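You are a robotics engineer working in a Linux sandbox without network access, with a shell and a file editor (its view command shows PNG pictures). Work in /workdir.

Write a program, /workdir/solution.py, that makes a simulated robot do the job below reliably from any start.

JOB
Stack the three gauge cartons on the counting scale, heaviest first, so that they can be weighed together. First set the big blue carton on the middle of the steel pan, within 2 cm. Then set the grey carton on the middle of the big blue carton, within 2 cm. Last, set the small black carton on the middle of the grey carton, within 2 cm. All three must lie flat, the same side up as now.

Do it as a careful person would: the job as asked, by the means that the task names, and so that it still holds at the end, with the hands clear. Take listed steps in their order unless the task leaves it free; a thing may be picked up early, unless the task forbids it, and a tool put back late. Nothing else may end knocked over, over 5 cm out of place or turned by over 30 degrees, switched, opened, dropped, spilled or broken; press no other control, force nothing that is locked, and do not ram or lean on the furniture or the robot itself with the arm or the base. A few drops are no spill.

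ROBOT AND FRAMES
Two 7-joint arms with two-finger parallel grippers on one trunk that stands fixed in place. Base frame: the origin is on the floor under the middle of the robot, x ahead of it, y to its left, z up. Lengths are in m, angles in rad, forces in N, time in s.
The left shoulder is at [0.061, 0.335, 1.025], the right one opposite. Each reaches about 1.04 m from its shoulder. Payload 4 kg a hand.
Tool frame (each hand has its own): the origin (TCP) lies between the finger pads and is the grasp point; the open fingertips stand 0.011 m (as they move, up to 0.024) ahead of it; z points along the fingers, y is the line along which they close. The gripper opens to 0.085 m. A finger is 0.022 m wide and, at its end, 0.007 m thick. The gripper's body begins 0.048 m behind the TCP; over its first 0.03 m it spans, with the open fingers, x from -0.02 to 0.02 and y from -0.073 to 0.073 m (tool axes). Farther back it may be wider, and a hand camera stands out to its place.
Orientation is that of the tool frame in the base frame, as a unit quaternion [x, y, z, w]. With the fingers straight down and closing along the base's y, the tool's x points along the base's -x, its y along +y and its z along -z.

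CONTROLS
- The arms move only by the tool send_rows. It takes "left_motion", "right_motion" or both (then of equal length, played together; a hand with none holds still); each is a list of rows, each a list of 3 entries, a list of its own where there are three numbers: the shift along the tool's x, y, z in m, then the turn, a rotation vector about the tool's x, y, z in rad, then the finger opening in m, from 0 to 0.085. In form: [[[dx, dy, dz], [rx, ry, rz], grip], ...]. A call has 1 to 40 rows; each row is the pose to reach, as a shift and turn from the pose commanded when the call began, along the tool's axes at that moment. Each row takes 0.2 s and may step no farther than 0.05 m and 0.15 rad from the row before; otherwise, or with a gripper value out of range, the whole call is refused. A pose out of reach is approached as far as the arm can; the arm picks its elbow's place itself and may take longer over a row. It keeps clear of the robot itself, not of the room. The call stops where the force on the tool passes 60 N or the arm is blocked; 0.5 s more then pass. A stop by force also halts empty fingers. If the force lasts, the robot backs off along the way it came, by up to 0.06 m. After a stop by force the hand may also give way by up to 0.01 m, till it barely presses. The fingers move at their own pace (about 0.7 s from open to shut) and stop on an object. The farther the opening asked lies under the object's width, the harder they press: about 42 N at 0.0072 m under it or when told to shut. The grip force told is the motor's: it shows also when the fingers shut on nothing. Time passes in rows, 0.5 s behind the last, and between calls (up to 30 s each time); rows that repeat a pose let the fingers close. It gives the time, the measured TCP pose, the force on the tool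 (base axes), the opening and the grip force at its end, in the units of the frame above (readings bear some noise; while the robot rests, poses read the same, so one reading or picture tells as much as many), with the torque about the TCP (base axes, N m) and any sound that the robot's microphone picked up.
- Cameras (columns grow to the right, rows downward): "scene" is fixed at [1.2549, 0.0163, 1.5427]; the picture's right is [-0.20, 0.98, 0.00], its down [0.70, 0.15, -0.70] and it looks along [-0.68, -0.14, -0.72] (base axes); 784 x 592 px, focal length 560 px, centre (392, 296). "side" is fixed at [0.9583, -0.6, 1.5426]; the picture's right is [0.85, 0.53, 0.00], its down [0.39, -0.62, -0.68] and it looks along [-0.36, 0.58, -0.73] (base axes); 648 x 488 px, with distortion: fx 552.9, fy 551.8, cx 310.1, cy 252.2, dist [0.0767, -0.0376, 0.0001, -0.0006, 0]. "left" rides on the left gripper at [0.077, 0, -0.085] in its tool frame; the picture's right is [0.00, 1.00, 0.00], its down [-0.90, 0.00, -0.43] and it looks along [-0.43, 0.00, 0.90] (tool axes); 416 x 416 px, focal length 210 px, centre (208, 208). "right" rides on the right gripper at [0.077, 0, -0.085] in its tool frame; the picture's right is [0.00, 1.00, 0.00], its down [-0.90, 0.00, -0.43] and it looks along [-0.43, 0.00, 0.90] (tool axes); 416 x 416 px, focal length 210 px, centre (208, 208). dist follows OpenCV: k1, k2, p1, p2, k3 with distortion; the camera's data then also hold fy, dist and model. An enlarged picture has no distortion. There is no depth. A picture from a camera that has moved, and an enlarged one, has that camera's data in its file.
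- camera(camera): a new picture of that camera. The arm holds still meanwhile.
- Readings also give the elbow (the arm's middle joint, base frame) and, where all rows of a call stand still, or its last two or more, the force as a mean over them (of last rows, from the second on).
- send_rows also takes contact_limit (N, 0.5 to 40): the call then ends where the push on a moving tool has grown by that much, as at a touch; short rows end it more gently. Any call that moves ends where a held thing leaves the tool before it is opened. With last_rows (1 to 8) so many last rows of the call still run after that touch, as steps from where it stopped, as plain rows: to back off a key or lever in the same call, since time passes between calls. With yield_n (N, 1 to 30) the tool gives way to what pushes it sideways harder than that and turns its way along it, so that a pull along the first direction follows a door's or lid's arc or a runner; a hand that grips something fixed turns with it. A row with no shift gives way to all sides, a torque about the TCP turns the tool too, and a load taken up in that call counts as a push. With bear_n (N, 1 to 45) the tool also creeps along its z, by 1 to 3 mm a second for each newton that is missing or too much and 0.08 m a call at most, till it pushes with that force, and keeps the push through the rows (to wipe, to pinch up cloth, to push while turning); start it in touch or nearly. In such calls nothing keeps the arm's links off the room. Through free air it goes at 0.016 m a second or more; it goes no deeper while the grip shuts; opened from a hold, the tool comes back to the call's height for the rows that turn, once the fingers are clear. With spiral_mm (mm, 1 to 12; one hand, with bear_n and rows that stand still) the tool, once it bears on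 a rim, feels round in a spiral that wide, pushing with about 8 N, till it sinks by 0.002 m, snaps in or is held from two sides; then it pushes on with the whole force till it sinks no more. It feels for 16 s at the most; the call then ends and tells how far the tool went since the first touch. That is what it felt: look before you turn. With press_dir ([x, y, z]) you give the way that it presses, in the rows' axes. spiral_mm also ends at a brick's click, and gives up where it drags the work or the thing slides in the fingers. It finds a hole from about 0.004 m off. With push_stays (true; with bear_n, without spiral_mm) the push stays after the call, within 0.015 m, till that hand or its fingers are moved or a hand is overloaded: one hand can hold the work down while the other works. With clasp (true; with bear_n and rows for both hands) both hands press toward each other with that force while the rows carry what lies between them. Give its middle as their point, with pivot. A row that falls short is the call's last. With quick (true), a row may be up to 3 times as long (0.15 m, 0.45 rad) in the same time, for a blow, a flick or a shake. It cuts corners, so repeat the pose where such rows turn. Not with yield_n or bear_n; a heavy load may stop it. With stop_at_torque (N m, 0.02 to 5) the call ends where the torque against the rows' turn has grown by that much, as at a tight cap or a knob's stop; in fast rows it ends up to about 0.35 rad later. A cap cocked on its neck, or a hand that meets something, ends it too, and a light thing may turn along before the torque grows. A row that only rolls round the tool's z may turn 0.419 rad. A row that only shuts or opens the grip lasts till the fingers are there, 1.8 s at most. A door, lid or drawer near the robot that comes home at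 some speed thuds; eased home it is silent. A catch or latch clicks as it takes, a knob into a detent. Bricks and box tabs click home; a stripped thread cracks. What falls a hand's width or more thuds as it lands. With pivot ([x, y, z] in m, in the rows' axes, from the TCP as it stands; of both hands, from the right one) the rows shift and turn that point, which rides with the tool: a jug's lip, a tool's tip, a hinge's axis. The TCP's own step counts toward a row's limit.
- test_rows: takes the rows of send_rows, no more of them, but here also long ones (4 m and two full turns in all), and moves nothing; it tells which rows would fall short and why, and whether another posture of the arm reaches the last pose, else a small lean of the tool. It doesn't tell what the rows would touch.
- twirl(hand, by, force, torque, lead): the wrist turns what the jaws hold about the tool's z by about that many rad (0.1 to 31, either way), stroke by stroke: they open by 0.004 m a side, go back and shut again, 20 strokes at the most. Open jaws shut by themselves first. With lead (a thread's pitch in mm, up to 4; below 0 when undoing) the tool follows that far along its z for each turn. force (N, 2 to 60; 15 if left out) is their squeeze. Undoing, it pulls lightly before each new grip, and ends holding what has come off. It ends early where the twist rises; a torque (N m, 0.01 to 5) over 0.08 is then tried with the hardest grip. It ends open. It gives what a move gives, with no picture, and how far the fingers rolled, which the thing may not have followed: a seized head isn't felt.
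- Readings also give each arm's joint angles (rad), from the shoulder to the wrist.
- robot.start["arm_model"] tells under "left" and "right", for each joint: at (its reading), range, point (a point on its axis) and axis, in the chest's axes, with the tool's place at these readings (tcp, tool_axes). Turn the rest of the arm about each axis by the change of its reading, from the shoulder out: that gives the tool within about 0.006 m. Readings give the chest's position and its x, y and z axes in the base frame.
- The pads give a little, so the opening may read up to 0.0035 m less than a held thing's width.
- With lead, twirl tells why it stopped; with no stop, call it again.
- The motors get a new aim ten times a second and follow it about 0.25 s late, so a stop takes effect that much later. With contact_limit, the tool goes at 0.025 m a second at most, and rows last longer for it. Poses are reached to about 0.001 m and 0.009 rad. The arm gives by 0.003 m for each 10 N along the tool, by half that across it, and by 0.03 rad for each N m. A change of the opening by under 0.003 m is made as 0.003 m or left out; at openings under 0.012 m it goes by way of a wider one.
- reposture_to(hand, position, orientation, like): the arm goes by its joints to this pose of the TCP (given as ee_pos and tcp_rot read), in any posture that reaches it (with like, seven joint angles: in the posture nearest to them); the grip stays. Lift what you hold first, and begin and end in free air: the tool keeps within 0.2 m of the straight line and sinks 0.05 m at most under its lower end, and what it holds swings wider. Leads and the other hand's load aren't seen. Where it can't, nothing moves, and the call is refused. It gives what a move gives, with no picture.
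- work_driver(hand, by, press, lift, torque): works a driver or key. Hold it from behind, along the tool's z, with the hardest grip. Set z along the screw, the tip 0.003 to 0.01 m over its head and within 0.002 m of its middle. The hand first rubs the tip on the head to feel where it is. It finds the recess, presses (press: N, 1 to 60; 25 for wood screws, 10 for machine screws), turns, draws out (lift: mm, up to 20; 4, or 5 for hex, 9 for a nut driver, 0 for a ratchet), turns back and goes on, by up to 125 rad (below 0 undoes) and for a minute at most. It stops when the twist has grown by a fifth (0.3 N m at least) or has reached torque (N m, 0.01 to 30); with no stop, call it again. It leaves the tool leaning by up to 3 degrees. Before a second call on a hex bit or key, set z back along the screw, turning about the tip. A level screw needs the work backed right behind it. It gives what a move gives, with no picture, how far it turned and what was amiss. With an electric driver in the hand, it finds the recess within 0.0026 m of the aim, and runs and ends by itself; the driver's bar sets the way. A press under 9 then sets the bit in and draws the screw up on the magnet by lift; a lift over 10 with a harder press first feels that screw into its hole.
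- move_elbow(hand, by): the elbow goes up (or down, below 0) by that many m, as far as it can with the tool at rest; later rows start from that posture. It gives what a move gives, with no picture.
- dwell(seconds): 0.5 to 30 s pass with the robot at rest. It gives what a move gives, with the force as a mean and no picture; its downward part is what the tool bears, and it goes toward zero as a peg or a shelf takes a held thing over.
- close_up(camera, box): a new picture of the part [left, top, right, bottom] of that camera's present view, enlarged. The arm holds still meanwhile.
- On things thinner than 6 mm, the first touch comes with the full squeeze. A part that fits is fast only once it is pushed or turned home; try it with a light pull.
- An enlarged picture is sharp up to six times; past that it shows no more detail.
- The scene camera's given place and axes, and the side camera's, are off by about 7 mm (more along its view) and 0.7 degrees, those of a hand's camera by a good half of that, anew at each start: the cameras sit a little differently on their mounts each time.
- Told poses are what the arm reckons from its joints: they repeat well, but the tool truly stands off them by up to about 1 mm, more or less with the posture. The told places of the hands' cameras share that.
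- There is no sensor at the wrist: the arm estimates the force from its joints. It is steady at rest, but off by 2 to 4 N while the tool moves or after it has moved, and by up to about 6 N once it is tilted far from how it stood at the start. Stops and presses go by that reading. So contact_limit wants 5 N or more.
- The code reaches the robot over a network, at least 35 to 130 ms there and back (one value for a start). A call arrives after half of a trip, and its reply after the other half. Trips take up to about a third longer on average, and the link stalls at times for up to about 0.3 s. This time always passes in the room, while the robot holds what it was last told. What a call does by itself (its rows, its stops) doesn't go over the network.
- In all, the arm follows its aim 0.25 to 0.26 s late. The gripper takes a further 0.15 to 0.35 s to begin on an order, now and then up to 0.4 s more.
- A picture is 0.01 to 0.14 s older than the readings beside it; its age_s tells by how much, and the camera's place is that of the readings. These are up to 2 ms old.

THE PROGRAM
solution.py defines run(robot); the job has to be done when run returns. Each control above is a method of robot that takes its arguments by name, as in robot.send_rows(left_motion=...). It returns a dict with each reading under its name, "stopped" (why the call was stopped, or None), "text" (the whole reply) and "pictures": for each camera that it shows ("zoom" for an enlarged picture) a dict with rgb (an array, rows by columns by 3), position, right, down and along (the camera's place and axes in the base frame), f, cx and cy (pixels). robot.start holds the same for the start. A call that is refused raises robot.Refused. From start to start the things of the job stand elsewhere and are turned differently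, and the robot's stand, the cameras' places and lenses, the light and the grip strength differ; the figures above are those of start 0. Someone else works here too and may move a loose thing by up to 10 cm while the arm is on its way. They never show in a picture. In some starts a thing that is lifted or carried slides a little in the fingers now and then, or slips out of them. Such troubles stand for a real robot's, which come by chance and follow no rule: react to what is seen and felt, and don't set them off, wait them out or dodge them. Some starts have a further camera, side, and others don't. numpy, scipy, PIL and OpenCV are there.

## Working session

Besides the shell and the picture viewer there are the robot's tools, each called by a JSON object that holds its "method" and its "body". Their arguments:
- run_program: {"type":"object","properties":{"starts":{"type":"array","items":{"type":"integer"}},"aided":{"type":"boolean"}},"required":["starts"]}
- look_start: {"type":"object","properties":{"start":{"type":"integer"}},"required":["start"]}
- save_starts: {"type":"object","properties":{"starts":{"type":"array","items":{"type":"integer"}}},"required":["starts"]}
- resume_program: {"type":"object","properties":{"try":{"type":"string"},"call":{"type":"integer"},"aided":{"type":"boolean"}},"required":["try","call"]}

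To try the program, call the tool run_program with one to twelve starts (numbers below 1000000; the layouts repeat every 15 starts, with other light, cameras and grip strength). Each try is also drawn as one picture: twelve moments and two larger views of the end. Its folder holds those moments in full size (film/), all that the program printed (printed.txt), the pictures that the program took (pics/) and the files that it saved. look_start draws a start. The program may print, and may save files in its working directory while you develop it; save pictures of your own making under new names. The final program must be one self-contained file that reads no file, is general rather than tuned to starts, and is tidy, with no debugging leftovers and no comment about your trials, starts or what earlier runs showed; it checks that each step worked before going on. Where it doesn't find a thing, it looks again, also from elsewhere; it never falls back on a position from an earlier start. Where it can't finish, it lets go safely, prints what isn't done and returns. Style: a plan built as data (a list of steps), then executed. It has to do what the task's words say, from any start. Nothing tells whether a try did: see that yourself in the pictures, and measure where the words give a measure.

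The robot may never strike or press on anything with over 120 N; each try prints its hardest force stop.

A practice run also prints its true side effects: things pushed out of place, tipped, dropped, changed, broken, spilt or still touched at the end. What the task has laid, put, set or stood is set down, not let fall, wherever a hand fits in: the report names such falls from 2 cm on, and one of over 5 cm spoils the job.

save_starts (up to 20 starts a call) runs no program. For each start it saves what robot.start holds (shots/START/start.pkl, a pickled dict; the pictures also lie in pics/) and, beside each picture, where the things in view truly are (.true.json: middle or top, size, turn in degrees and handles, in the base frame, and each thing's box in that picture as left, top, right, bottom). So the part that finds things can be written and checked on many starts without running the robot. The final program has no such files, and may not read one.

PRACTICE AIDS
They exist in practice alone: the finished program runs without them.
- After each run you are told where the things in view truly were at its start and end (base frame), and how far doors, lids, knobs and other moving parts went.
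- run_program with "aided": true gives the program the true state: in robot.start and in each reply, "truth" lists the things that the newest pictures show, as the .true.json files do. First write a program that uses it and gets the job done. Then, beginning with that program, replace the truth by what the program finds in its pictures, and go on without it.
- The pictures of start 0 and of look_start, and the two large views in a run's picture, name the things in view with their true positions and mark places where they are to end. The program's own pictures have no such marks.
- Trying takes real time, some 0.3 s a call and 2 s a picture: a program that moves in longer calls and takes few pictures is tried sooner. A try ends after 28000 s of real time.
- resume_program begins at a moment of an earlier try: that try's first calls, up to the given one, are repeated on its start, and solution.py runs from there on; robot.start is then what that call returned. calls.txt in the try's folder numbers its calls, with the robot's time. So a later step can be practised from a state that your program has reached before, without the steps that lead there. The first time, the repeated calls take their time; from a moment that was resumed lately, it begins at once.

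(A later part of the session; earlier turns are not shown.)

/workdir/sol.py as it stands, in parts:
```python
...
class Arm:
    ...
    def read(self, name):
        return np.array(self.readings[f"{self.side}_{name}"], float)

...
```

{"method": "run_program", "body": {"starts": [106,116,117,118,119,121,122,136,140,142,151,157], "aided": true}}

```text
start 106: the program ran to its end; ended at 305 s after 157 calls; force stops 0; side effects: none; picture: runs/014_start106/film.png
truly, at the start (base frame, m): gauge carton middle [0.374, -0.367, 0.822], turned -90.0 degrees; counting scale pan top [0.67, -0.53, 0.888], turned -90.0 degrees; gauge carton middle [0.376, -0.44, 0.817], turned -90.0 degrees; gauge carton middle [0.566, -0.719, 0.809], turned -90.0 degrees; counting scale tare button middle [0.463, -0.44, 0.847], slid to -0.0 (shut 0.0, open 0.003); counting scale one piece button middle [0.463, -0.51, 0.847], slid to -0.0 (shut 0.0, open 0.003); counting scale power switch middle [0.455, -0.61, 0.845], turned to 0.0 degrees (shut 0.0, open 70.0)
truly, at the end (base frame, m): gauge carton middle [0.663, -0.531, 0.909], turned -90.0 degrees; counting scale pan top [0.67, -0.53, 0.887], turned -90.0 degrees; gauge carton middle [0.668, -0.533, 0.949], turned 90.0 degrees; gauge carton middle [0.667, -0.533, 0.975], turned -90.0 degrees; counting scale tare button middle [0.463, -0.44, 0.847], slid to -0.0 (shut 0.0, open 0.003); counting scale one piece button middle [0.463, -0.51, 0.847], slid to -0.0 (shut 0.0, open 0.003); counting scale power switch middle [0.455, -0.61, 0.845], turned to 0.0 degrees (shut 0.0, open 70.0)
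truly, parts that move: counting scale tare button slides from 0 (shut) to 3 (open) mm: -0 at the start, -0 to -0 on the way, -0 at the end; counting scale one piece button slides from 0 (shut) to 3 (open) mm: -0 at the start, -0 to -0 on the way, -0 at the end; counting scale power switch turns from 0 (shut) to 70 (open) degrees: 0 at the start, 0 to 0 on the way, 0 at the end; scale pan slides from -2 (shut) to 6 (open) mm: -0 at the start, -0 to 1.7 on the way, 1.2 at the end; first sorting bench top drawer slides from 0 (shut) to 380 (open) mm: 0 at the start, 0 to 0 on the way, 0 at the end; first sorting bench middle drawer slides from 0 (shut) to 380 (open) mm: 0 at the start, 0 to 0 on the way, 0 at the end
set the grey carton on the blue one: send_rows was refused: row 1 steps farther than a row can; nothing moved

start 116: the program ran to its end; ended at 253 s after 156 calls; force stops 0; side effects: none; picture: runs/014_start116/film.png
truly, at the start (base frame, m): gauge carton middle [0.537, -0.086, 0.822], turned -45.0 degrees; counting scale pan top [0.813, 0.064, 0.888], turned -45.0 degrees; gauge carton middle [0.542, -0.198, 0.817], turned -45.0 degrees; gauge carton middle [0.779, -0.21, 0.811], turned -45.0 degrees; counting scale tare button middle [0.603, -0.019, 0.847], slid to -0.0 (shut 0.0, open 0.003); counting scale one piece button middle [0.653, -0.069, 0.847], slid to -0.0 (shut 0.0, open 0.003); counting scale power switch middle [0.718, -0.145, 0.845], turned to 0.0 degrees (shut 0.0, open 70.0)
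truly, at the end (base frame, m): gauge carton middle [0.812, 0.058, 0.909], turned -44.0 degrees; counting scale pan top [0.813, 0.064, 0.887], turned -45.0 degrees; gauge carton middle [0.817, 0.061, 0.949], turned -44.0 degrees; gauge carton middle [0.818, 0.059, 0.975], turned -45.0 degrees
truly, parts that move: counting scale tare button slides from 0 (shut) to 3 (open) mm: -0 at the start, -0 to -0 on the way, -0 at the end; counting scale one piece button slides from 0 (shut) to 3 (open) mm: -0 at the start, -0 to -0 on the way, -0 at the end; counting scale power switch turns from 0 (shut) to 70 (open) degrees: 0 at the start, 0 to 0 on the way, 0 at the end; scale pan slides from -2 (shut) to 6 (open) mm: -0 at the start, -0 to 1.6 on the way, 1.2 at the end; first sorting bench top drawer slides from 0 (shut) to 380 (open) mm: 0 at the start, 0 to 0 on the way, 0 at the end; first sorting bench middle drawer slides from 0 (shut) to 380 (open) mm: 0 at the start, 0 to 0 on the way, 0 at the end
set the blue carton on the middle of the pan: the blue carton is no longer where it was
set the black carton on the grey one: the right arm did not arrive (stopped in row 5 (right hand): the held thing left the tool; the commanded pose is now the measured one)

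start 117: the program ran to its end; ended at 176 s after 112 calls; force stops 0; side effects: none; picture: runs/014_start117/film.png
truly, at the start (base frame, m): gauge carton middle [0.563, -0.1, 0.822], turned -45.0 degrees; counting scale pan top [0.849, 0.028, 0.888], turned -45.0 degrees; gauge carton middle [0.655, -0.192, 0.817], turned -45.0 degrees; gauge carton middle [0.808, -0.266, 0.809], turned -45.0 degrees; counting scale tare button middle [0.639, -0.054, 0.847], slid to -0.0 (shut 0.0, open 0.003)
truly, at the end (base frame, m): gauge carton middle [0.846, 0.022, 0.909], turned -45.0 degrees; counting scale pan top [0.849, 0.028, 0.887], turned -45.0 degrees; gauge carton middle [0.851, 0.025, 0.949], turned -45.0 degrees; gauge carton middle [0.853, 0.023, 0.975], turned -45.0 degrees
truly, parts that move: counting scale tare button slides from 0 (shut) to 3 (open) mm: -0 at the start, -0 to -0 on the way, -0 at the end; counting scale one piece button slides from 0 (shut) to 3 (open) mm: -0 at the start, -0 to -0 on the way, -0 at the end; counting scale power switch turns from 0 (shut) to 70 (open) degrees: 0 at the start, 0 to 0 on the way, 0 at the end; scale pan slides from -2 (shut) to 6 (open) mm: -0 at the start, -0 to 1.6 on the way, 1.2 at the end; first sorting bench top drawer slides from 0 (shut) to 380 (open) mm: 0 at the start, 0 to 0 on the way, 0 at the end; first sorting bench middle drawer slides from 0 (shut) to 380 (open) mm: 0 at the start, 0 to 0 on the way, 0 at the end

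start 118: the program ran to its end; ended at 245 s after 150 calls; force stops 0; side effects: none; picture: runs/014_start118/film.png
truly, at the start (base frame, m): gauge carton middle [0.544, 0.01, 0.822], turned -45.0 degrees; counting scale pan top [0.848, 0.099, 0.888], turned -45.0 degrees; gauge carton middle [0.644, -0.073, 0.817], turned -45.0 degrees; gauge carton middle [0.682, -0.228, 0.809], turned -45.0 degrees; counting scale tare button middle [0.639, 0.017, 0.847], slid to -0.0 (shut 0.0, open 0.003); counting scale one piece button middle [0.688, -0.033, 0.847], slid to -0.0 (shut 0.0, open 0.003); counting scale power switch middle [0.753, -0.109, 0.845], turned to 0.0 degrees (shut 0.0, open 70.0)
truly, at the end (base frame, m): gauge carton middle [0.846, 0.097, 0.909], turned -59.0 degrees; counting scale pan top [0.848, 0.099, 0.887], turned -45.0 degrees; gauge carton middle [0.849, 0.098, 0.949], turned -59.0 degrees; gauge carton middle [0.846, 0.097, 0.975], turned -60.0 degrees
truly, parts that move: counting scale tare button slides from 0 (shut) to 3 (open) mm: -0 at the start, -0 to -0 on the way, -0 at the end; counting scale one piece button slides from 0 (shut) to 3 (open) mm: -0 at the start, -0 to -0 on the way, -0 at the end; counting scale power switch turns from 0 (shut) to 70 (open) degrees: 0 at the start, 0 to 0 on the way, 0 at the end; scale pan slides from -2 (shut) to 6 (open) mm: -0 at the start, -0 to 1.6 on the way, 1.2 at the end; first sorting bench top drawer slides from 0 (shut) to 380 (open) mm: 0 at the start, 0 to 0 on the way, 0 at the end; first sorting bench middle drawer slides from 0 (shut) to 380 (open) mm: 0 at the start, 0 to 0 on the way, 0 at the end

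start 119: the program ran to its end; ended at 251 s after 155 calls; force stops 0; side effects: none; picture: runs/014_start119/film.png
truly, at the start (base frame, m): gauge carton middle [0.6, -0.174, 0.822], turned -45.0 degrees; counting scale pan top [0.884, 0.064, 0.888], turned -45.0 degrees; gauge carton middle [0.658, -0.219, 0.817], turned -45.0 degrees; gauge carton middle [0.798, -0.296, 0.809], turned -45.0 degrees; counting scale tare button middle [0.674, -0.019, 0.847], slid to -0.0 (shut 0.0, open 0.003); counting scale one piece button middle [0.723, -0.069, 0.847], slid to -0.0 (shut 0.0, open 0.003); counting scale power switch middle [0.788, -0.145, 0.845], turned to 0.0 degrees (shut 0.0, open 70.0); scale pan middle [0.884, 0.064, 0.883], slid to -0.0 (shut -0.002, open 0.006)
truly, at the end (base frame, m): gauge carton middle [0.88, 0.06, 0.909], turned -54.0 degrees; counting scale pan top [0.884, 0.064, 0.887], turned -45.0 degrees; gauge carton middle [0.885, 0.061, 0.949], turned -53.0 degrees; gauge carton middle [0.886, 0.061, 0.975], turned -52.0 degrees
truly, parts that move: counting scale tare button slides from 0 (shut) to 3 (open) mm: -0 at the start, -0 to -0 on the way, -0 at the end; counting scale one piece button slides from 0 (shut) to 3 (open) mm: -0 at the start, -0 to -0 on the way, -0 at the end; counting scale power switch turns from 0 (shut) to 70 (open) degrees: 0 at the start, 0 to 0 on the way, 0 at the end; scale pan slides from -2 (shut) to 6 (open) mm: -0 at the start, -0 to 1.6 on the way, 1.2 at the end; first sorting bench top drawer slides from 0 (shut) to 380 (open) mm: 0 at the start, 0 to 0 on the way, 0 at the end; first sorting bench middle drawer slides from 0 (shut) to 380 (open) mm: 0 at the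 start, 0 to 0 on the way, 0 at the end
set the grey carton on the blue one: the right arm did not arrive (stopped in row 5 (right hand): the held thing left the tool; the commanded pose is now the measured one)

start 121: the program ran to its end; ended at 255 s after 139 calls; force stops 0; side effects: none; picture: runs/014_start121/film.png
truly, at the start (base frame, m): gauge carton middle [0.374, -0.367, 0.822], turned -90.0 degrees; counting scale pan top [0.67, -0.53, 0.888], turned -90.0 degrees; gauge carton middle [0.376, -0.44, 0.817], turned -90.0 degrees; gauge carton middle [0.566, -0.719, 0.809], turned -90.0 degrees; counting scale power switch middle [0.455, -0.61, 0.845], turned to 0.0 degrees (shut 0.0, open 70.0); counting scale one piece button middle [0.463, -0.51, 0.847], slid to -0.0 (shut 0.0, open 0.003); counting scale tare button middle [0.463, -0.44, 0.847], slid to -0.0 (shut 0.0, open 0.003); scale pan middle [0.67, -0.53, 0.883], slid to -0.0 (shut -0.002, open 0.006); large hex nut middle [0.373, -0.799, 0.812], turned -115.0 degrees; large hex nut middle [0.443, -0.797, 0.812], turned -108.0 degrees; large hex nut middle [0.375, -0.849, 0.812], turned -107.0 degrees; large hex nut middle [0.445, -0.847, 0.812], turned -88.0 degrees
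truly, at the end (base frame, m): gauge carton middle [0.665, -0.53, 0.909], turned -90.0 degrees; gauge carton middle [0.669, -0.531, 0.949], turned -90.0 degrees; gauge carton middle [0.668, -0.532, 0.975], turned -90.0 degrees; counting scale tare button middle [0.463, -0.44, 0.847], slid to -0.0 (shut 0.0, open 0.003); counting scale one piece button middle [0.463, -0.51, 0.847], slid to -0.0 (shut 0.0, open 0.003); counting scale power switch middle [0.455, -0.61, 0.845], turned to 0.0 degrees (shut 0.0, open 70.0)
truly, parts that move: counting scale power switch turns from 0 (shut) to 70 (open) degrees: 0 at the start, 0 to 0 on the way, 0 at the end; counting scale one piece button slides from 0 (shut) to 3 (open) mm: -0 at the start, -0 to -0 on the way, -0 at the end; counting scale tare button slides from 0 (shut) to 3 (open) mm: -0 at the start, -0 to -0 on the way, -0 at the end; scale pan slides from -2 (shut) to 6 (open) mm: -0 at the start, -0 to 1.7 on the way, 1.2 at the end; first sorting bench top drawer slides from 0 (shut) to 380 (open) mm: 0 at the start, 0 to 0 on the way, 0 at the end; first sorting bench middle drawer slides from 0 (shut) to 380 (open) mm: 0 at the start, 0 to 0 on the way, 0 at the end
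set the grey carton on the blue one: the arm cannot carry the grey carton with this grasp

start 122: the program ran to its end; ended at 213 s after 121 calls; force stops 0; side effects: none; picture: runs/014_start122/film.png
truly, at the start (base frame, m): gauge carton middle [0.448, -0.098, 0.822], turned -45.0 degrees; counting scale pan top [0.778, 0.099, 0.888], turned -45.0 degrees; gauge carton middle [0.532, -0.155, 0.817], turned -45.0 degrees; gauge carton middle [0.731, -0.239, 0.809], turned -45.0 degrees; counting scale tare button middle [0.568, 0.016, 0.847], slid to -0.0 (shut 0.0, open 0.003); counting scale one piece button middle [0.617, -0.033, 0.847], slid to -0.0 (shut 0.0, open 0.003); counting scale power switch middle [0.682, -0.109, 0.845], turned to 0.0 degrees (shut 0.0, open 70.0)
truly, at the end (base frame, m): gauge carton middle [0.773, 0.095, 0.909], turned -43.0 degrees; counting scale pan top [0.778, 0.099, 0.887], turned -45.0 degrees; gauge carton middle [0.776, 0.099, 0.949], turned -43.0 degrees; gauge carton middle [0.776, 0.099, 0.975], turned -43.0 degrees
truly, parts that move: counting scale tare button slides from 0 (shut) to 3 (open) mm: -0 at the start, -0 to -0 on the way, -0 at the end; counting scale one piece button slides from 0 (shut) to 3 (open) mm: -0 at the start, -0 to -0 on the way, -0 at the end; counting scale power switch turns from 0 (shut) to 70 (open) degrees: 0 at the start, 0 to 0 on the way, 0 at the end; scale pan slides from -2 (shut) to 6 (open) mm: -0 at the start, -0 to 1.7 on the way, 1.2 at the end; first sorting bench top drawer slides from 0 (shut) to 380 (open) mm: 0 at the start, 0 to 0 on the way, 0 at the end; first sorting bench middle drawer slides from 0 (shut) to 380 (open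) mm: 0 at the start, 0 to 0 on the way, 0 at the end

start 136: the program ran to its end; ended at 308 s after 162 calls; force stops 0; side effects: none; picture: runs/014_start136/film.png
truly, at the start (base frame, m): gauge carton middle [0.374, -0.367, 0.822], turned -90.0 degrees; counting scale pan top [0.67, -0.53, 0.888], turned -90.0 degrees; gauge carton middle [0.376, -0.44, 0.817], turned -90.0 degrees; gauge carton middle [0.566, -0.719, 0.809], turned -90.0 degrees; counting scale tare button middle [0.463, -0.44, 0.847], slid to -0.0 (shut 0.0, open 0.003); counting scale one piece button middle [0.463, -0.51, 0.847], slid to -0.0 (shut 0.0, open 0.003); counting scale power switch middle [0.455, -0.61, 0.845], turned to 0.0 degrees (shut 0.0, open 70.0); scale pan middle [0.67, -0.53, 0.883], slid to -0.0 (shut -0.002, open 0.006)
truly, at the end (base frame, m): gauge carton middle [0.676, -0.532, 0.909], turned 90.0 degrees; gauge carton middle [0.67, -0.532, 0.949], turned -90.0 degrees; gauge carton middle [0.669, -0.534, 0.975], turned -91.0 degrees; counting scale tare button middle [0.463, -0.44, 0.847], slid to -0.0 (shut 0.0, open 0.003); counting scale one piece button middle [0.463, -0.51, 0.847], slid to -0.0 (shut 0.0, open 0.003); counting scale power switch middle [0.455, -0.61, 0.845], turned to 0.0 degrees (shut 0.0, open 70.0)
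truly, parts that move: counting scale tare button slides from 0 (shut) to 3 (open) mm: -0 at the start, -0 to -0 on the way, -0 at the end; counting scale one piece button slides from 0 (shut) to 3 (open) mm: -0 at the start, -0 to -0 on the way, -0 at the end; counting scale power switch turns from 0 (shut) to 70 (open) degrees: 0 at the start, 0 to 0 on the way, 0 at the end; scale pan slides from -2 (shut) to 6 (open) mm: -0 at the start, -0 to 1.6 on the way, 1.2 at the end; first sorting bench top drawer slides from 0 (shut) to 380 (open) mm: 0 at the start, 0 to 0 on the way, 0 at the end; first sorting bench middle drawer slides from 0 (shut) to 380 (open) mm: 0 at the start, 0 to 0 on the way, 0 at the end; sorter power switch turns from 0 (shut) to 70 (open) degrees: 0 at the start, 0 to 0 on the way, 0 at the end
set the blue carton on the middle of the pan: the blue carton is no longer where it was
set the grey carton on the blue one: the arm cannot carry the grey carton with this grasp

start 140: the program ran to its end; ended at 224 s after 136 calls; force stops 0; side effects: none; picture: runs/014_start140/film.png
truly, at the start (base frame, m): gauge carton middle [0.664, 0.115, 0.824], turned -45.0 degrees; counting scale pan top [0.884, 0.064, 0.888], turned -45.0 degrees; gauge carton middle [0.661, -0.159, 0.817], turned -45.0 degrees; gauge carton middle [0.782, -0.195, 0.809], turned -45.0 degrees; counting scale tare button middle [0.674, -0.019, 0.847], slid to -0.0 (shut 0.0, open 0.003); counting scale one piece button middle [0.723, -0.068, 0.847], slid to -0.0 (shut 0.0, open 0.003)
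truly, at the end (base frame, m): gauge carton middle [0.881, 0.063, 0.909], turned -50.0 degrees; counting scale pan top [0.884, 0.064, 0.887], turned -45.0 degrees; gauge carton middle [0.886, 0.066, 0.949], turned -54.0 degrees; gauge carton middle [0.887, 0.065, 0.975], turned -54.0 degrees
truly, parts that move: counting scale tare button slides from 0 (shut) to 3 (open) mm: -0 at the start, -0 to -0 on the way, -0 at the end; counting scale one piece button slides from 0 (shut) to 3 (open) mm: -0 at the start, -0 to -0 on the way, -0 at the end; counting scale power switch turns from 0 (shut) to 70 (open) degrees: 0 at the start, 0 to 0 on the way, 0 at the end; scale pan slides from -2 (shut) to 6 (open) mm: -0 at the start, -0 to 1.6 on the way, 1.2 at the end; first sorting bench top drawer slides from 0 (shut) to 380 (open) mm: 0 at the start, 0 to 0 on the way, 0 at the end; first sorting bench middle drawer slides from 0 (shut) to 380 (open) mm: 0 at the start, 0 to 0 on the way, 0 at the end
set the grey carton on the blue one: the grey carton is no longer where it was

start 142: the program ran to its end; ended at 300 s after 165 calls; force stops 0; side effects: none; picture: runs/014_start142/film.png
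truly, at the start (base frame, m): gauge carton middle [0.619, 0.049, 0.822], turned -45.0 degrees; counting scale pan top [0.919, 0.099, 0.888], turned -45.0 degrees; gauge carton middle [0.66, -0.07, 0.817], turned -45.0 degrees; gauge carton middle [0.791, -0.237, 0.809], turned -45.0 degrees; counting scale tare button middle [0.709, 0.017, 0.847], slid to -0.0 (shut 0.0, open 0.003); counting scale one piece button middle [0.759, -0.033, 0.847], slid to -0.0 (shut 0.0, open 0.003)
truly, at the end (base frame, m): gauge carton middle [0.914, 0.1, 0.909], turned -95.0 degrees; counting scale pan top [0.919, 0.099, 0.887], turned -45.0 degrees; gauge carton middle [0.917, 0.098, 0.949], turned -95.0 degrees; gauge carton middle [0.917, 0.096, 0.975], turned -85.0 degrees
truly, parts that move: counting scale tare button slides from 0 (shut) to 3 (open) mm: -0 at the start, -0 to -0 on the way, -0 at the end; counting scale one piece button slides from 0 (shut) to 3 (open) mm: -0 at the start, -0 to -0 on the way, -0 at the end; counting scale power switch turns from 0 (shut) to 70 (open) degrees: 0 at the start, 0 to 0 on the way, 0 at the end; scale pan slides from -2 (shut) to 6 (open) mm: -0 at the start, -0 to 1.6 on the way, 1.2 at the end; first sorting bench top drawer slides from 0 (shut) to 380 (open) mm: 0 at the start, 0 to 0 on the way, 0 at the end; first sorting bench middle drawer slides from 0 (shut) to 380 (open) mm: 0 at the start, 0 to 0 on the way, 0 at the end

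start 151: the program ran to its end; ended at 299 s after 159 calls; force stops 0; side effects: none; picture: runs/014_start151/film.png
truly, at the start (base frame, m): gauge carton middle [0.374, -0.367, 0.822], turned -90.0 degrees; counting scale pan top [0.67, -0.53, 0.888], turned -90.0 degrees; gauge carton middle [0.376, -0.44, 0.817], turned -90.0 degrees; gauge carton middle [0.566, -0.719, 0.809], turned -90.0 degrees; counting scale tare button middle [0.463, -0.44, 0.847], slid to -0.0 (shut 0.0, open 0.003); counting scale one piece button middle [0.463, -0.51, 0.847], slid to -0.0 (shut 0.0, open 0.003); counting scale power switch middle [0.455, -0.61, 0.845], turned to 0.0 degrees (shut 0.0, open 70.0)
truly, at the end (base frame, m): gauge carton middle [0.675, -0.531, 0.909], turned 91.0 degrees; gauge carton middle [0.67, -0.531, 0.949], turned -89.0 degrees; gauge carton middle [0.669, -0.532, 0.975], turned -90.0 degrees; counting scale tare button middle [0.463, -0.44, 0.847], slid to -0.0 (shut 0.0, open 0.003); counting scale one piece button middle [0.463, -0.51, 0.847], slid to -0.0 (shut 0.0, open 0.003); counting scale power switch middle [0.455, -0.61, 0.845], turned to 0.0 degrees (shut 0.0, open 70.0)
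truly, parts that move: counting scale tare button slides from 0 (shut) to 3 (open) mm: -0 at the start, -0 to -0 on the way, -0 at the end; counting scale one piece button slides from 0 (shut) to 3 (open) mm: -0 at the start, -0 to -0 on the way, -0 at the end; counting scale power switch turns from 0 (shut) to 70 (open) degrees: 0 at the start, 0 to 0 on the way, 0 at the end; scale pan slides from -2 (shut) to 6 (open) mm: -0 at the start, -0 to 1.7 on the way, 1.2 at the end; first sorting bench top drawer slides from 0 (shut) to 380 (open) mm: 0 at the start, 0 to 0 on the way, 0 at the end; first sorting bench middle drawer slides from 0 (shut) to 380 (open) mm: 0 at the start, 0 to 0 on the way, 0 at the end
set the blue carton on the middle of the pan: the blue carton is no longer where it was
set the grey carton on the blue one: the arm cannot carry the grey carton with this grasp

start 157: the program ran to its end; ended at 273 s after 158 calls; force stops 0; side effects: none; picture: runs/014_start157/film.png
truly, at the start (base frame, m): gauge carton middle [0.619, 0.049, 0.822], turned -45.0 degrees; counting scale pan top [0.919, 0.099, 0.888], turned -45.0 degrees; gauge carton middle [0.66, -0.07, 0.817], turned -45.0 degrees; gauge carton middle [0.791, -0.237, 0.809], turned -45.0 degrees; counting scale tare button middle [0.709, 0.017, 0.847], slid to -0.0 (shut 0.0, open 0.003); counting scale one piece button middle [0.759, -0.033, 0.847], slid to -0.0 (shut 0.0, open 0.003)
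truly, at the end (base frame, m): gauge carton middle [0.914, 0.098, 0.909], turned -95.0 degrees; counting scale pan top [0.919, 0.099, 0.887], turned -45.0 degrees; gauge carton middle [0.919, 0.097, 0.949], turned -94.0 degrees; gauge carton middle [0.918, 0.098, 0.975], turned -85.0 degrees
truly, parts that move: counting scale tare button slides from 0 (shut) to 3 (open) mm: -0 at the start, -0 to -0 on the way, -0 at the end; counting scale one piece button slides from 0 (shut) to 3 (open) mm: -0 at the start, -0 to -0 on the way, -0 at the end; counting scale power switch turns from 0 (shut) to 70 (open) degrees: 0 at the start, 0 to 0 on the way, 0 at the end; scale pan slides from -2 (shut) to 6 (open) mm: -0 at the start, -0 to 1.6 on the way, 1.2 at the end; first sorting bench top drawer slides from 0 (shut) to 380 (open) mm: 0 at the start, 0 to 0 on the way, 0 at the end; first sorting bench middle drawer slides from 0 (shut) to 380 (open) mm: 0 at the start, 0 to 0 on the way, 0 at the end
set the black carton on the grey one: the black carton is no longer where it was
```

```bash
cd /workdir; grep -n -B12 -A22 "refused" runs/014_start106/dbg.txt | cut -c1-210 | head -60; grep -h "feel_down" runs/014_*/dbg.txt | awk '{print $2, int($3+0.5)}' | sort | uniq -c | tr '\n' ';'
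```

```text
56-    pic#18 right
57-  measure grey [ 375.6 -441.2  833.6] yaw-90 err[ 1.2 -0.4 -0.4] tilt 0/0
58-    send r t166 [ 378.9 -440.9  831.8] w 0.0651 g 0.0 f [1.0, -0.9, 2.2] 
59-  feel_down False -0.5
60-    pic#19 right
61-  measure grey [ 375.1 -441.1  833.5] yaw-90 err[ 1.2 -0.9 -0.5] tilt 0/0
62-    send r t167 [ 378.8 -441.2  832.1] w 0.0495 g 19.8 f [2.0, 0.1, 2.7] 
63-    send r t169 [ 378.9 -440.7  866.7] w 0.0495 g 19.2 f [-0.2, -0.6, -2.0] 
64-    send r t171 [ 379.2 -440.   989.8] w 0.0495 g 19.4 f [0.7, -0.7, -1.8] 
65-    TEST right hand would fall short: row 5, 6, 7, 8, 9 (row 5: joint 6, 7 at its end (1 is at the shoulder); short by 0.021 m and 0.454 rad; another posture of the arm reaches the last pose)
66-    send r t173 [ 247.3 -394.8 1158.6] w 0.0495 g 19.4 f [-0.9, -2.4, -2.8] 
67-  reposture False [-2.3 -0.6 -1.1  1.5 -0.2  2.  -1.9]
68:  !move: send_rows was refused: row 1 steps farther than a row can; nothing moved
69-RECOVER  cpu46
70-FIND grey cpu46
71-    pic#20 right
72-  measure grey [ 353.4 -426.1  833.6] yaw-167 err[ 0.8  1.  -0.4] tilt 0/0
73-PICK grey right tilt-40 [ 0.   4.7 -1.8] w3.09 open0.065 out[0. 0. 0.] goal[ 667.8 -532.7  966.5] cpu47
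74-    TEST right hand would fall short: row 2, 3, 4, 5, 6, 7, 8, 9 (row 2: joint 4 at its end (1 is at the shoulder); short by 0.003 m and 0.052 rad; another posture of the arm reaches the last pose)
75-    repo r t198 [ 278.7 -405.1 1157.1] w 0.0651 g 0.1 f [2.0, -0.4, -0.5] 
76-  reposture True [-1.4  1.2 -2.3  1.5  0.4  1.9  0.9]
77-    pic#21 right
78-  measure grey [ 353.3 -425.   833.5] yaw-167 err[ 0.7 -0.1 -0.5] tilt 0/0
79-    send r t204 [ 354.5 -430.1  832.4] w 0.0651 g 0.0 f [0.9, -3.1, -0.1] 
80-  feel_down False 0.7
81-    pic#22 right
82-  measure grey [ 353.  -424.6  833.5] yaw-167 err[ 0.8 -0.6 -0.5] tilt 0/0
83-    send r t206 [ 354.6 -430.1  832. ] w 0.0499 g 18.8 f [0.6, -2.2, -1.5] 
84-    send r t208 [ 354.5 -430.7  865.9] w 0.0499 g 19.2 f [-0.4, -1.0, -4.6] 
85-    send r t210 [ 353.4 -430.6  990. ] w 0.0499 g 19.4 f [0.0, -1.9, -4.4] 
86-    send r t214 [ 500.7 -478.7 1005.5] w 0.0499 g 18.8 f [2.4, -2.1, -3.4] 
87-    pic#23 right
88-  measure_held grey [ 504.2 -474.4  989. ] yaw90 err[  4.6   2.8 -19. ] tilt 0/0 slide[  4.    2.3 -18.    0.1   0.    0.1]
89-  measure blue [ 667.5 -531.7  932.6] yaw-90 err[0.7 0.5 0.1] tilt 0/0
90-PUT_DOWN [ 667.8 -532.7  966.5] cpu49
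     37 False 0;      3 False 1;      1 True 10;     10 True 14;     13 True 15;      2 True 16;      1 True 17;      1 True 18;      3 True 19;      2 True 21;      1 True 22;      1 True 23;      1 True 24;      1 True 25;      1 True 28;      3 True 7;      2 True 8;      1 True 9;
```

```bash
cd /workdir; awk '$2>168 && $2<192' runs/014_start106/calls.txt; ls runs/014_start106/film; cat runs/014_start106/printed.txt; sed -n 50,56p runs/014_start106/dbg.txt | cut -c1-200
```

```text
78 168.6 s send_rows
79 170.6 s send_rows
80 170.6 s test_rows
81 173.0 s send_rows
82 176.4 s send_rows
83 177.2 s send_rows
84 177.3 s test_rows
85 184.1 s send_rows
86 185.8 s send_rows
87 185.9 s camera
88 186.6 s test_rows
89 188.8 s send_rows
00_0s.png
01_16s.png
02_32s.png
03_69s.png
04_98s.png
05_120s.png
06_134s.png
07_169s.png
08_198s.png
09_235s.png
10_265s.png
11_305s.png
set the grey carton on the blue one: send_rows was refused: row 1 steps farther than a row can; nothing moved
FIND grey cpu45
    pic#17 right
  measure grey [ 376.  -440.4  833.6] yaw-90 err[ 0.4 -0.  -0.4] tilt 0/0
PICK grey right tilt-24 [ 0.   3.3 -1.3] w3.02 open0.065 out[0. 0. 0.] goal[ 667.8 -532.7  966.5] cpu45
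    repo r t159 [ 247.3 -395.6 1157.9] w 0.0651 g 0.1 f [-1.2, -0.7, 2.3] 
  reposture True [-2.3 -0.7 -1.1  1.6 -0.2  2.  -1.8]
    pic#18 right
```

View /workdir/runs/014_start106/film.png

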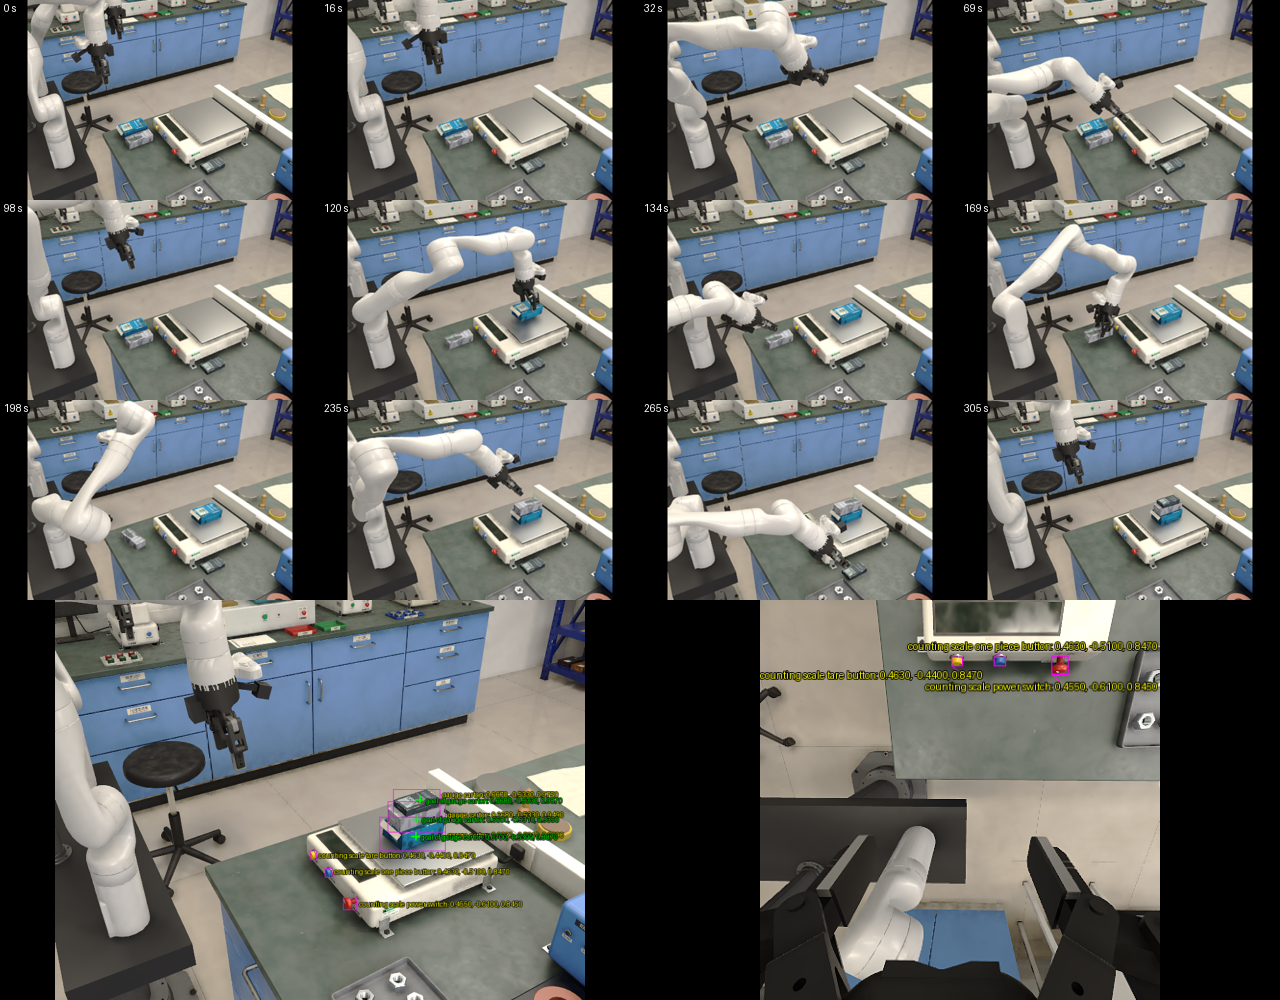

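```bash
cd /workdir; grep -E "repo [lr] .* g (1|2)[0-9]\." runs/01*/dbg.txt | cut -c1-130; echo; python - <<'E'
import glob,re
for d in sorted(glob.glob('runs/01[0-4]_*')):
    try: L=open(d+'/dbg.txt').read().splitlines()
    except: continue
    held=False
    for l in L:
        m=re.search(r' w ([\d.]+) g ([\d.]+)',l)
        if m and l.strip().startswith(('send','repo')): held=float(m.group(2))>3
        if l.startswith(('FIND','RECOVER')): held=False
        if 'TEST' in l and held or 'reposture False' in l: print(d[5:],held,l.strip()[:170])
E
grep -h "^PICK" runs/014_start{121,136,151}/dbg.txt | cut -c1-110
```

```text
013_start106 False reposture False [ 1.5 -0.5  0.9  1.7 -2.6 -1.6  2.6]
013_start106 False reposture False [ 1.5 -0.5  0.9  1.7 -2.6 -1.6  2.6]
013_start106 False reposture False [-1.2  0.4 -1.6  1.7  0.1  2.   2.6]
013_start106 False reposture False [-0.7 -0.2 -0.1  1.7 -0.1  1.6  0.6]
013_start106 False reposture False [-0.7 -0.2 -0.1  1.7 -0.1  1.6  0.6]
013_start106 False reposture False [-0.9  0.1 -0.8  1.7  0.   2.1  3.1]
013_start106 False reposture False [-0.7 -0.2 -0.1  1.7 -0.1  1.5  0.6]
013_start106 False reposture False [-0.7 -0.2 -0.1  1.7 -0.1  1.5  0.6]
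014_start106 True TEST right hand would fall short: row 5, 6, 7, 8, 9 (row 5: joint 6, 7 at its end (1 is at the shoulder); short by 0.021 m and 0.454 rad; another posture of the arm reach
014_start106 True reposture False [-2.3 -0.6 -1.1  1.5 -0.2  2.  -1.9]
014_start136 False reposture False [ 1.6 -1.3  0.3  1.9 -2.5 -1.8  3. ]
014_start136 False reposture False [-0.7 -0.2 -0.1  1.7 -0.1  1.5  0.6]
014_start136 False reposture False [-0.7 -0.2 -0.1  1.7 -0.1  1.5  0.6]
014_start136 False reposture False [-1.2  0.1 -1.2  1.7  0.1  2.   3.1]
014_start136 False reposture False [-0.7 -0.2 -0.1  1.7 -0.1  1.5  0.6]
014_start136 False reposture False [-0.7 -0.2 -0.1  1.7 -0.1  1.5  0.6]
014_start151 False reposture False [-1.2  0.3 -1.5  1.7  0.1  2.1  2.8]
014_start151 False reposture False [-0.7 -0.2 -0.1  1.7 -0.1  1.6  0.6]
014_start151 False reposture False [-0.7 -0.2 -0.1  1.7 -0.1  1.6  0.6]
PICK blue right tilt12 [ 0.  -1.4  9.3] w2.28 open0.085 out[0. 0. 0.] goal[ 669.1 -529.6  933.3] cpu36
PICK grey right tilt-24 [ 0.   3.3 -1.3] w3.02 open0.065 out[0. 0. 0.] goal[ 668.  -530.9  967.3] cpu40
PICK grey right tilt12 [ 0.  -1.7 -2.1] w2.97 open0.065 out[0. 0. 0.] goal[ 668.  -530.9  967.3] cpu41
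PICK black right tilt40 [ 0.  -7.   8.4] w2.69 open0.064 out[0. 0. 0.] goal[ 667.4 -531.1  985.3] cpu57
PICK blue right tilt12 [ 0.  -1.4  9.3] w2.28 open0.085 out[0. 0. 0.] goal[ 669.9 -532.2  933.1] cpu36
PICK blue right tilt-40 [ 0.   3.3 10.6] w2.45 open0.085 out[0. 0. 0.] goal[ 669.9 -532.2  933.1] cpu38
PICK grey right tilt-24 [ 0.   3.3 -1.3] w3.02 open0.065 out[0. 0. 0.] goal[ 670.2 -532.3  967.1] cpu43
PICK grey right tilt12 [ 0.  -1.7 -2.1] w2.97 open0.065 out[0. 0. 0.] goal[ 670.2 -532.3  967.1] cpu44
PICK black right tilt40 [ 0.  -7.   8.4] w2.69 open0.064 out[0. 0. 0.] goal[ 669.3 -533.8  985.1] cpu61
PICK blue right tilt12 [ 0.  -1.4  9.3] w2.28 open0.085 out[0. 0. 0.] goal[ 669.1 -529.3  932.2] cpu36
PICK blue right tilt-40 [ 0.   1.7 -5.4] w3.09 open0.085 out[0. 0. 0.] goal[ 669.1 -529.3  932.2] cpu46
PICK grey right tilt-24 [ 0.   3.3 -1.3] w3.02 open0.065 out[0. 0. 0.] goal[ 668.9 -530.9  966.2] cpu51
PICK grey right tilt12 [ 0.  -1.7 -2.1] w2.97 open0.065 out[0. 0. 0.] goal[ 668.9 -530.9  966.2] cpu51
PICK black right tilt40 [ 0.  -7.   8.4] w2.69 open0.064 out[0. 0. 0.] goal[ 668.  -532.3  984.3] cpu67
```

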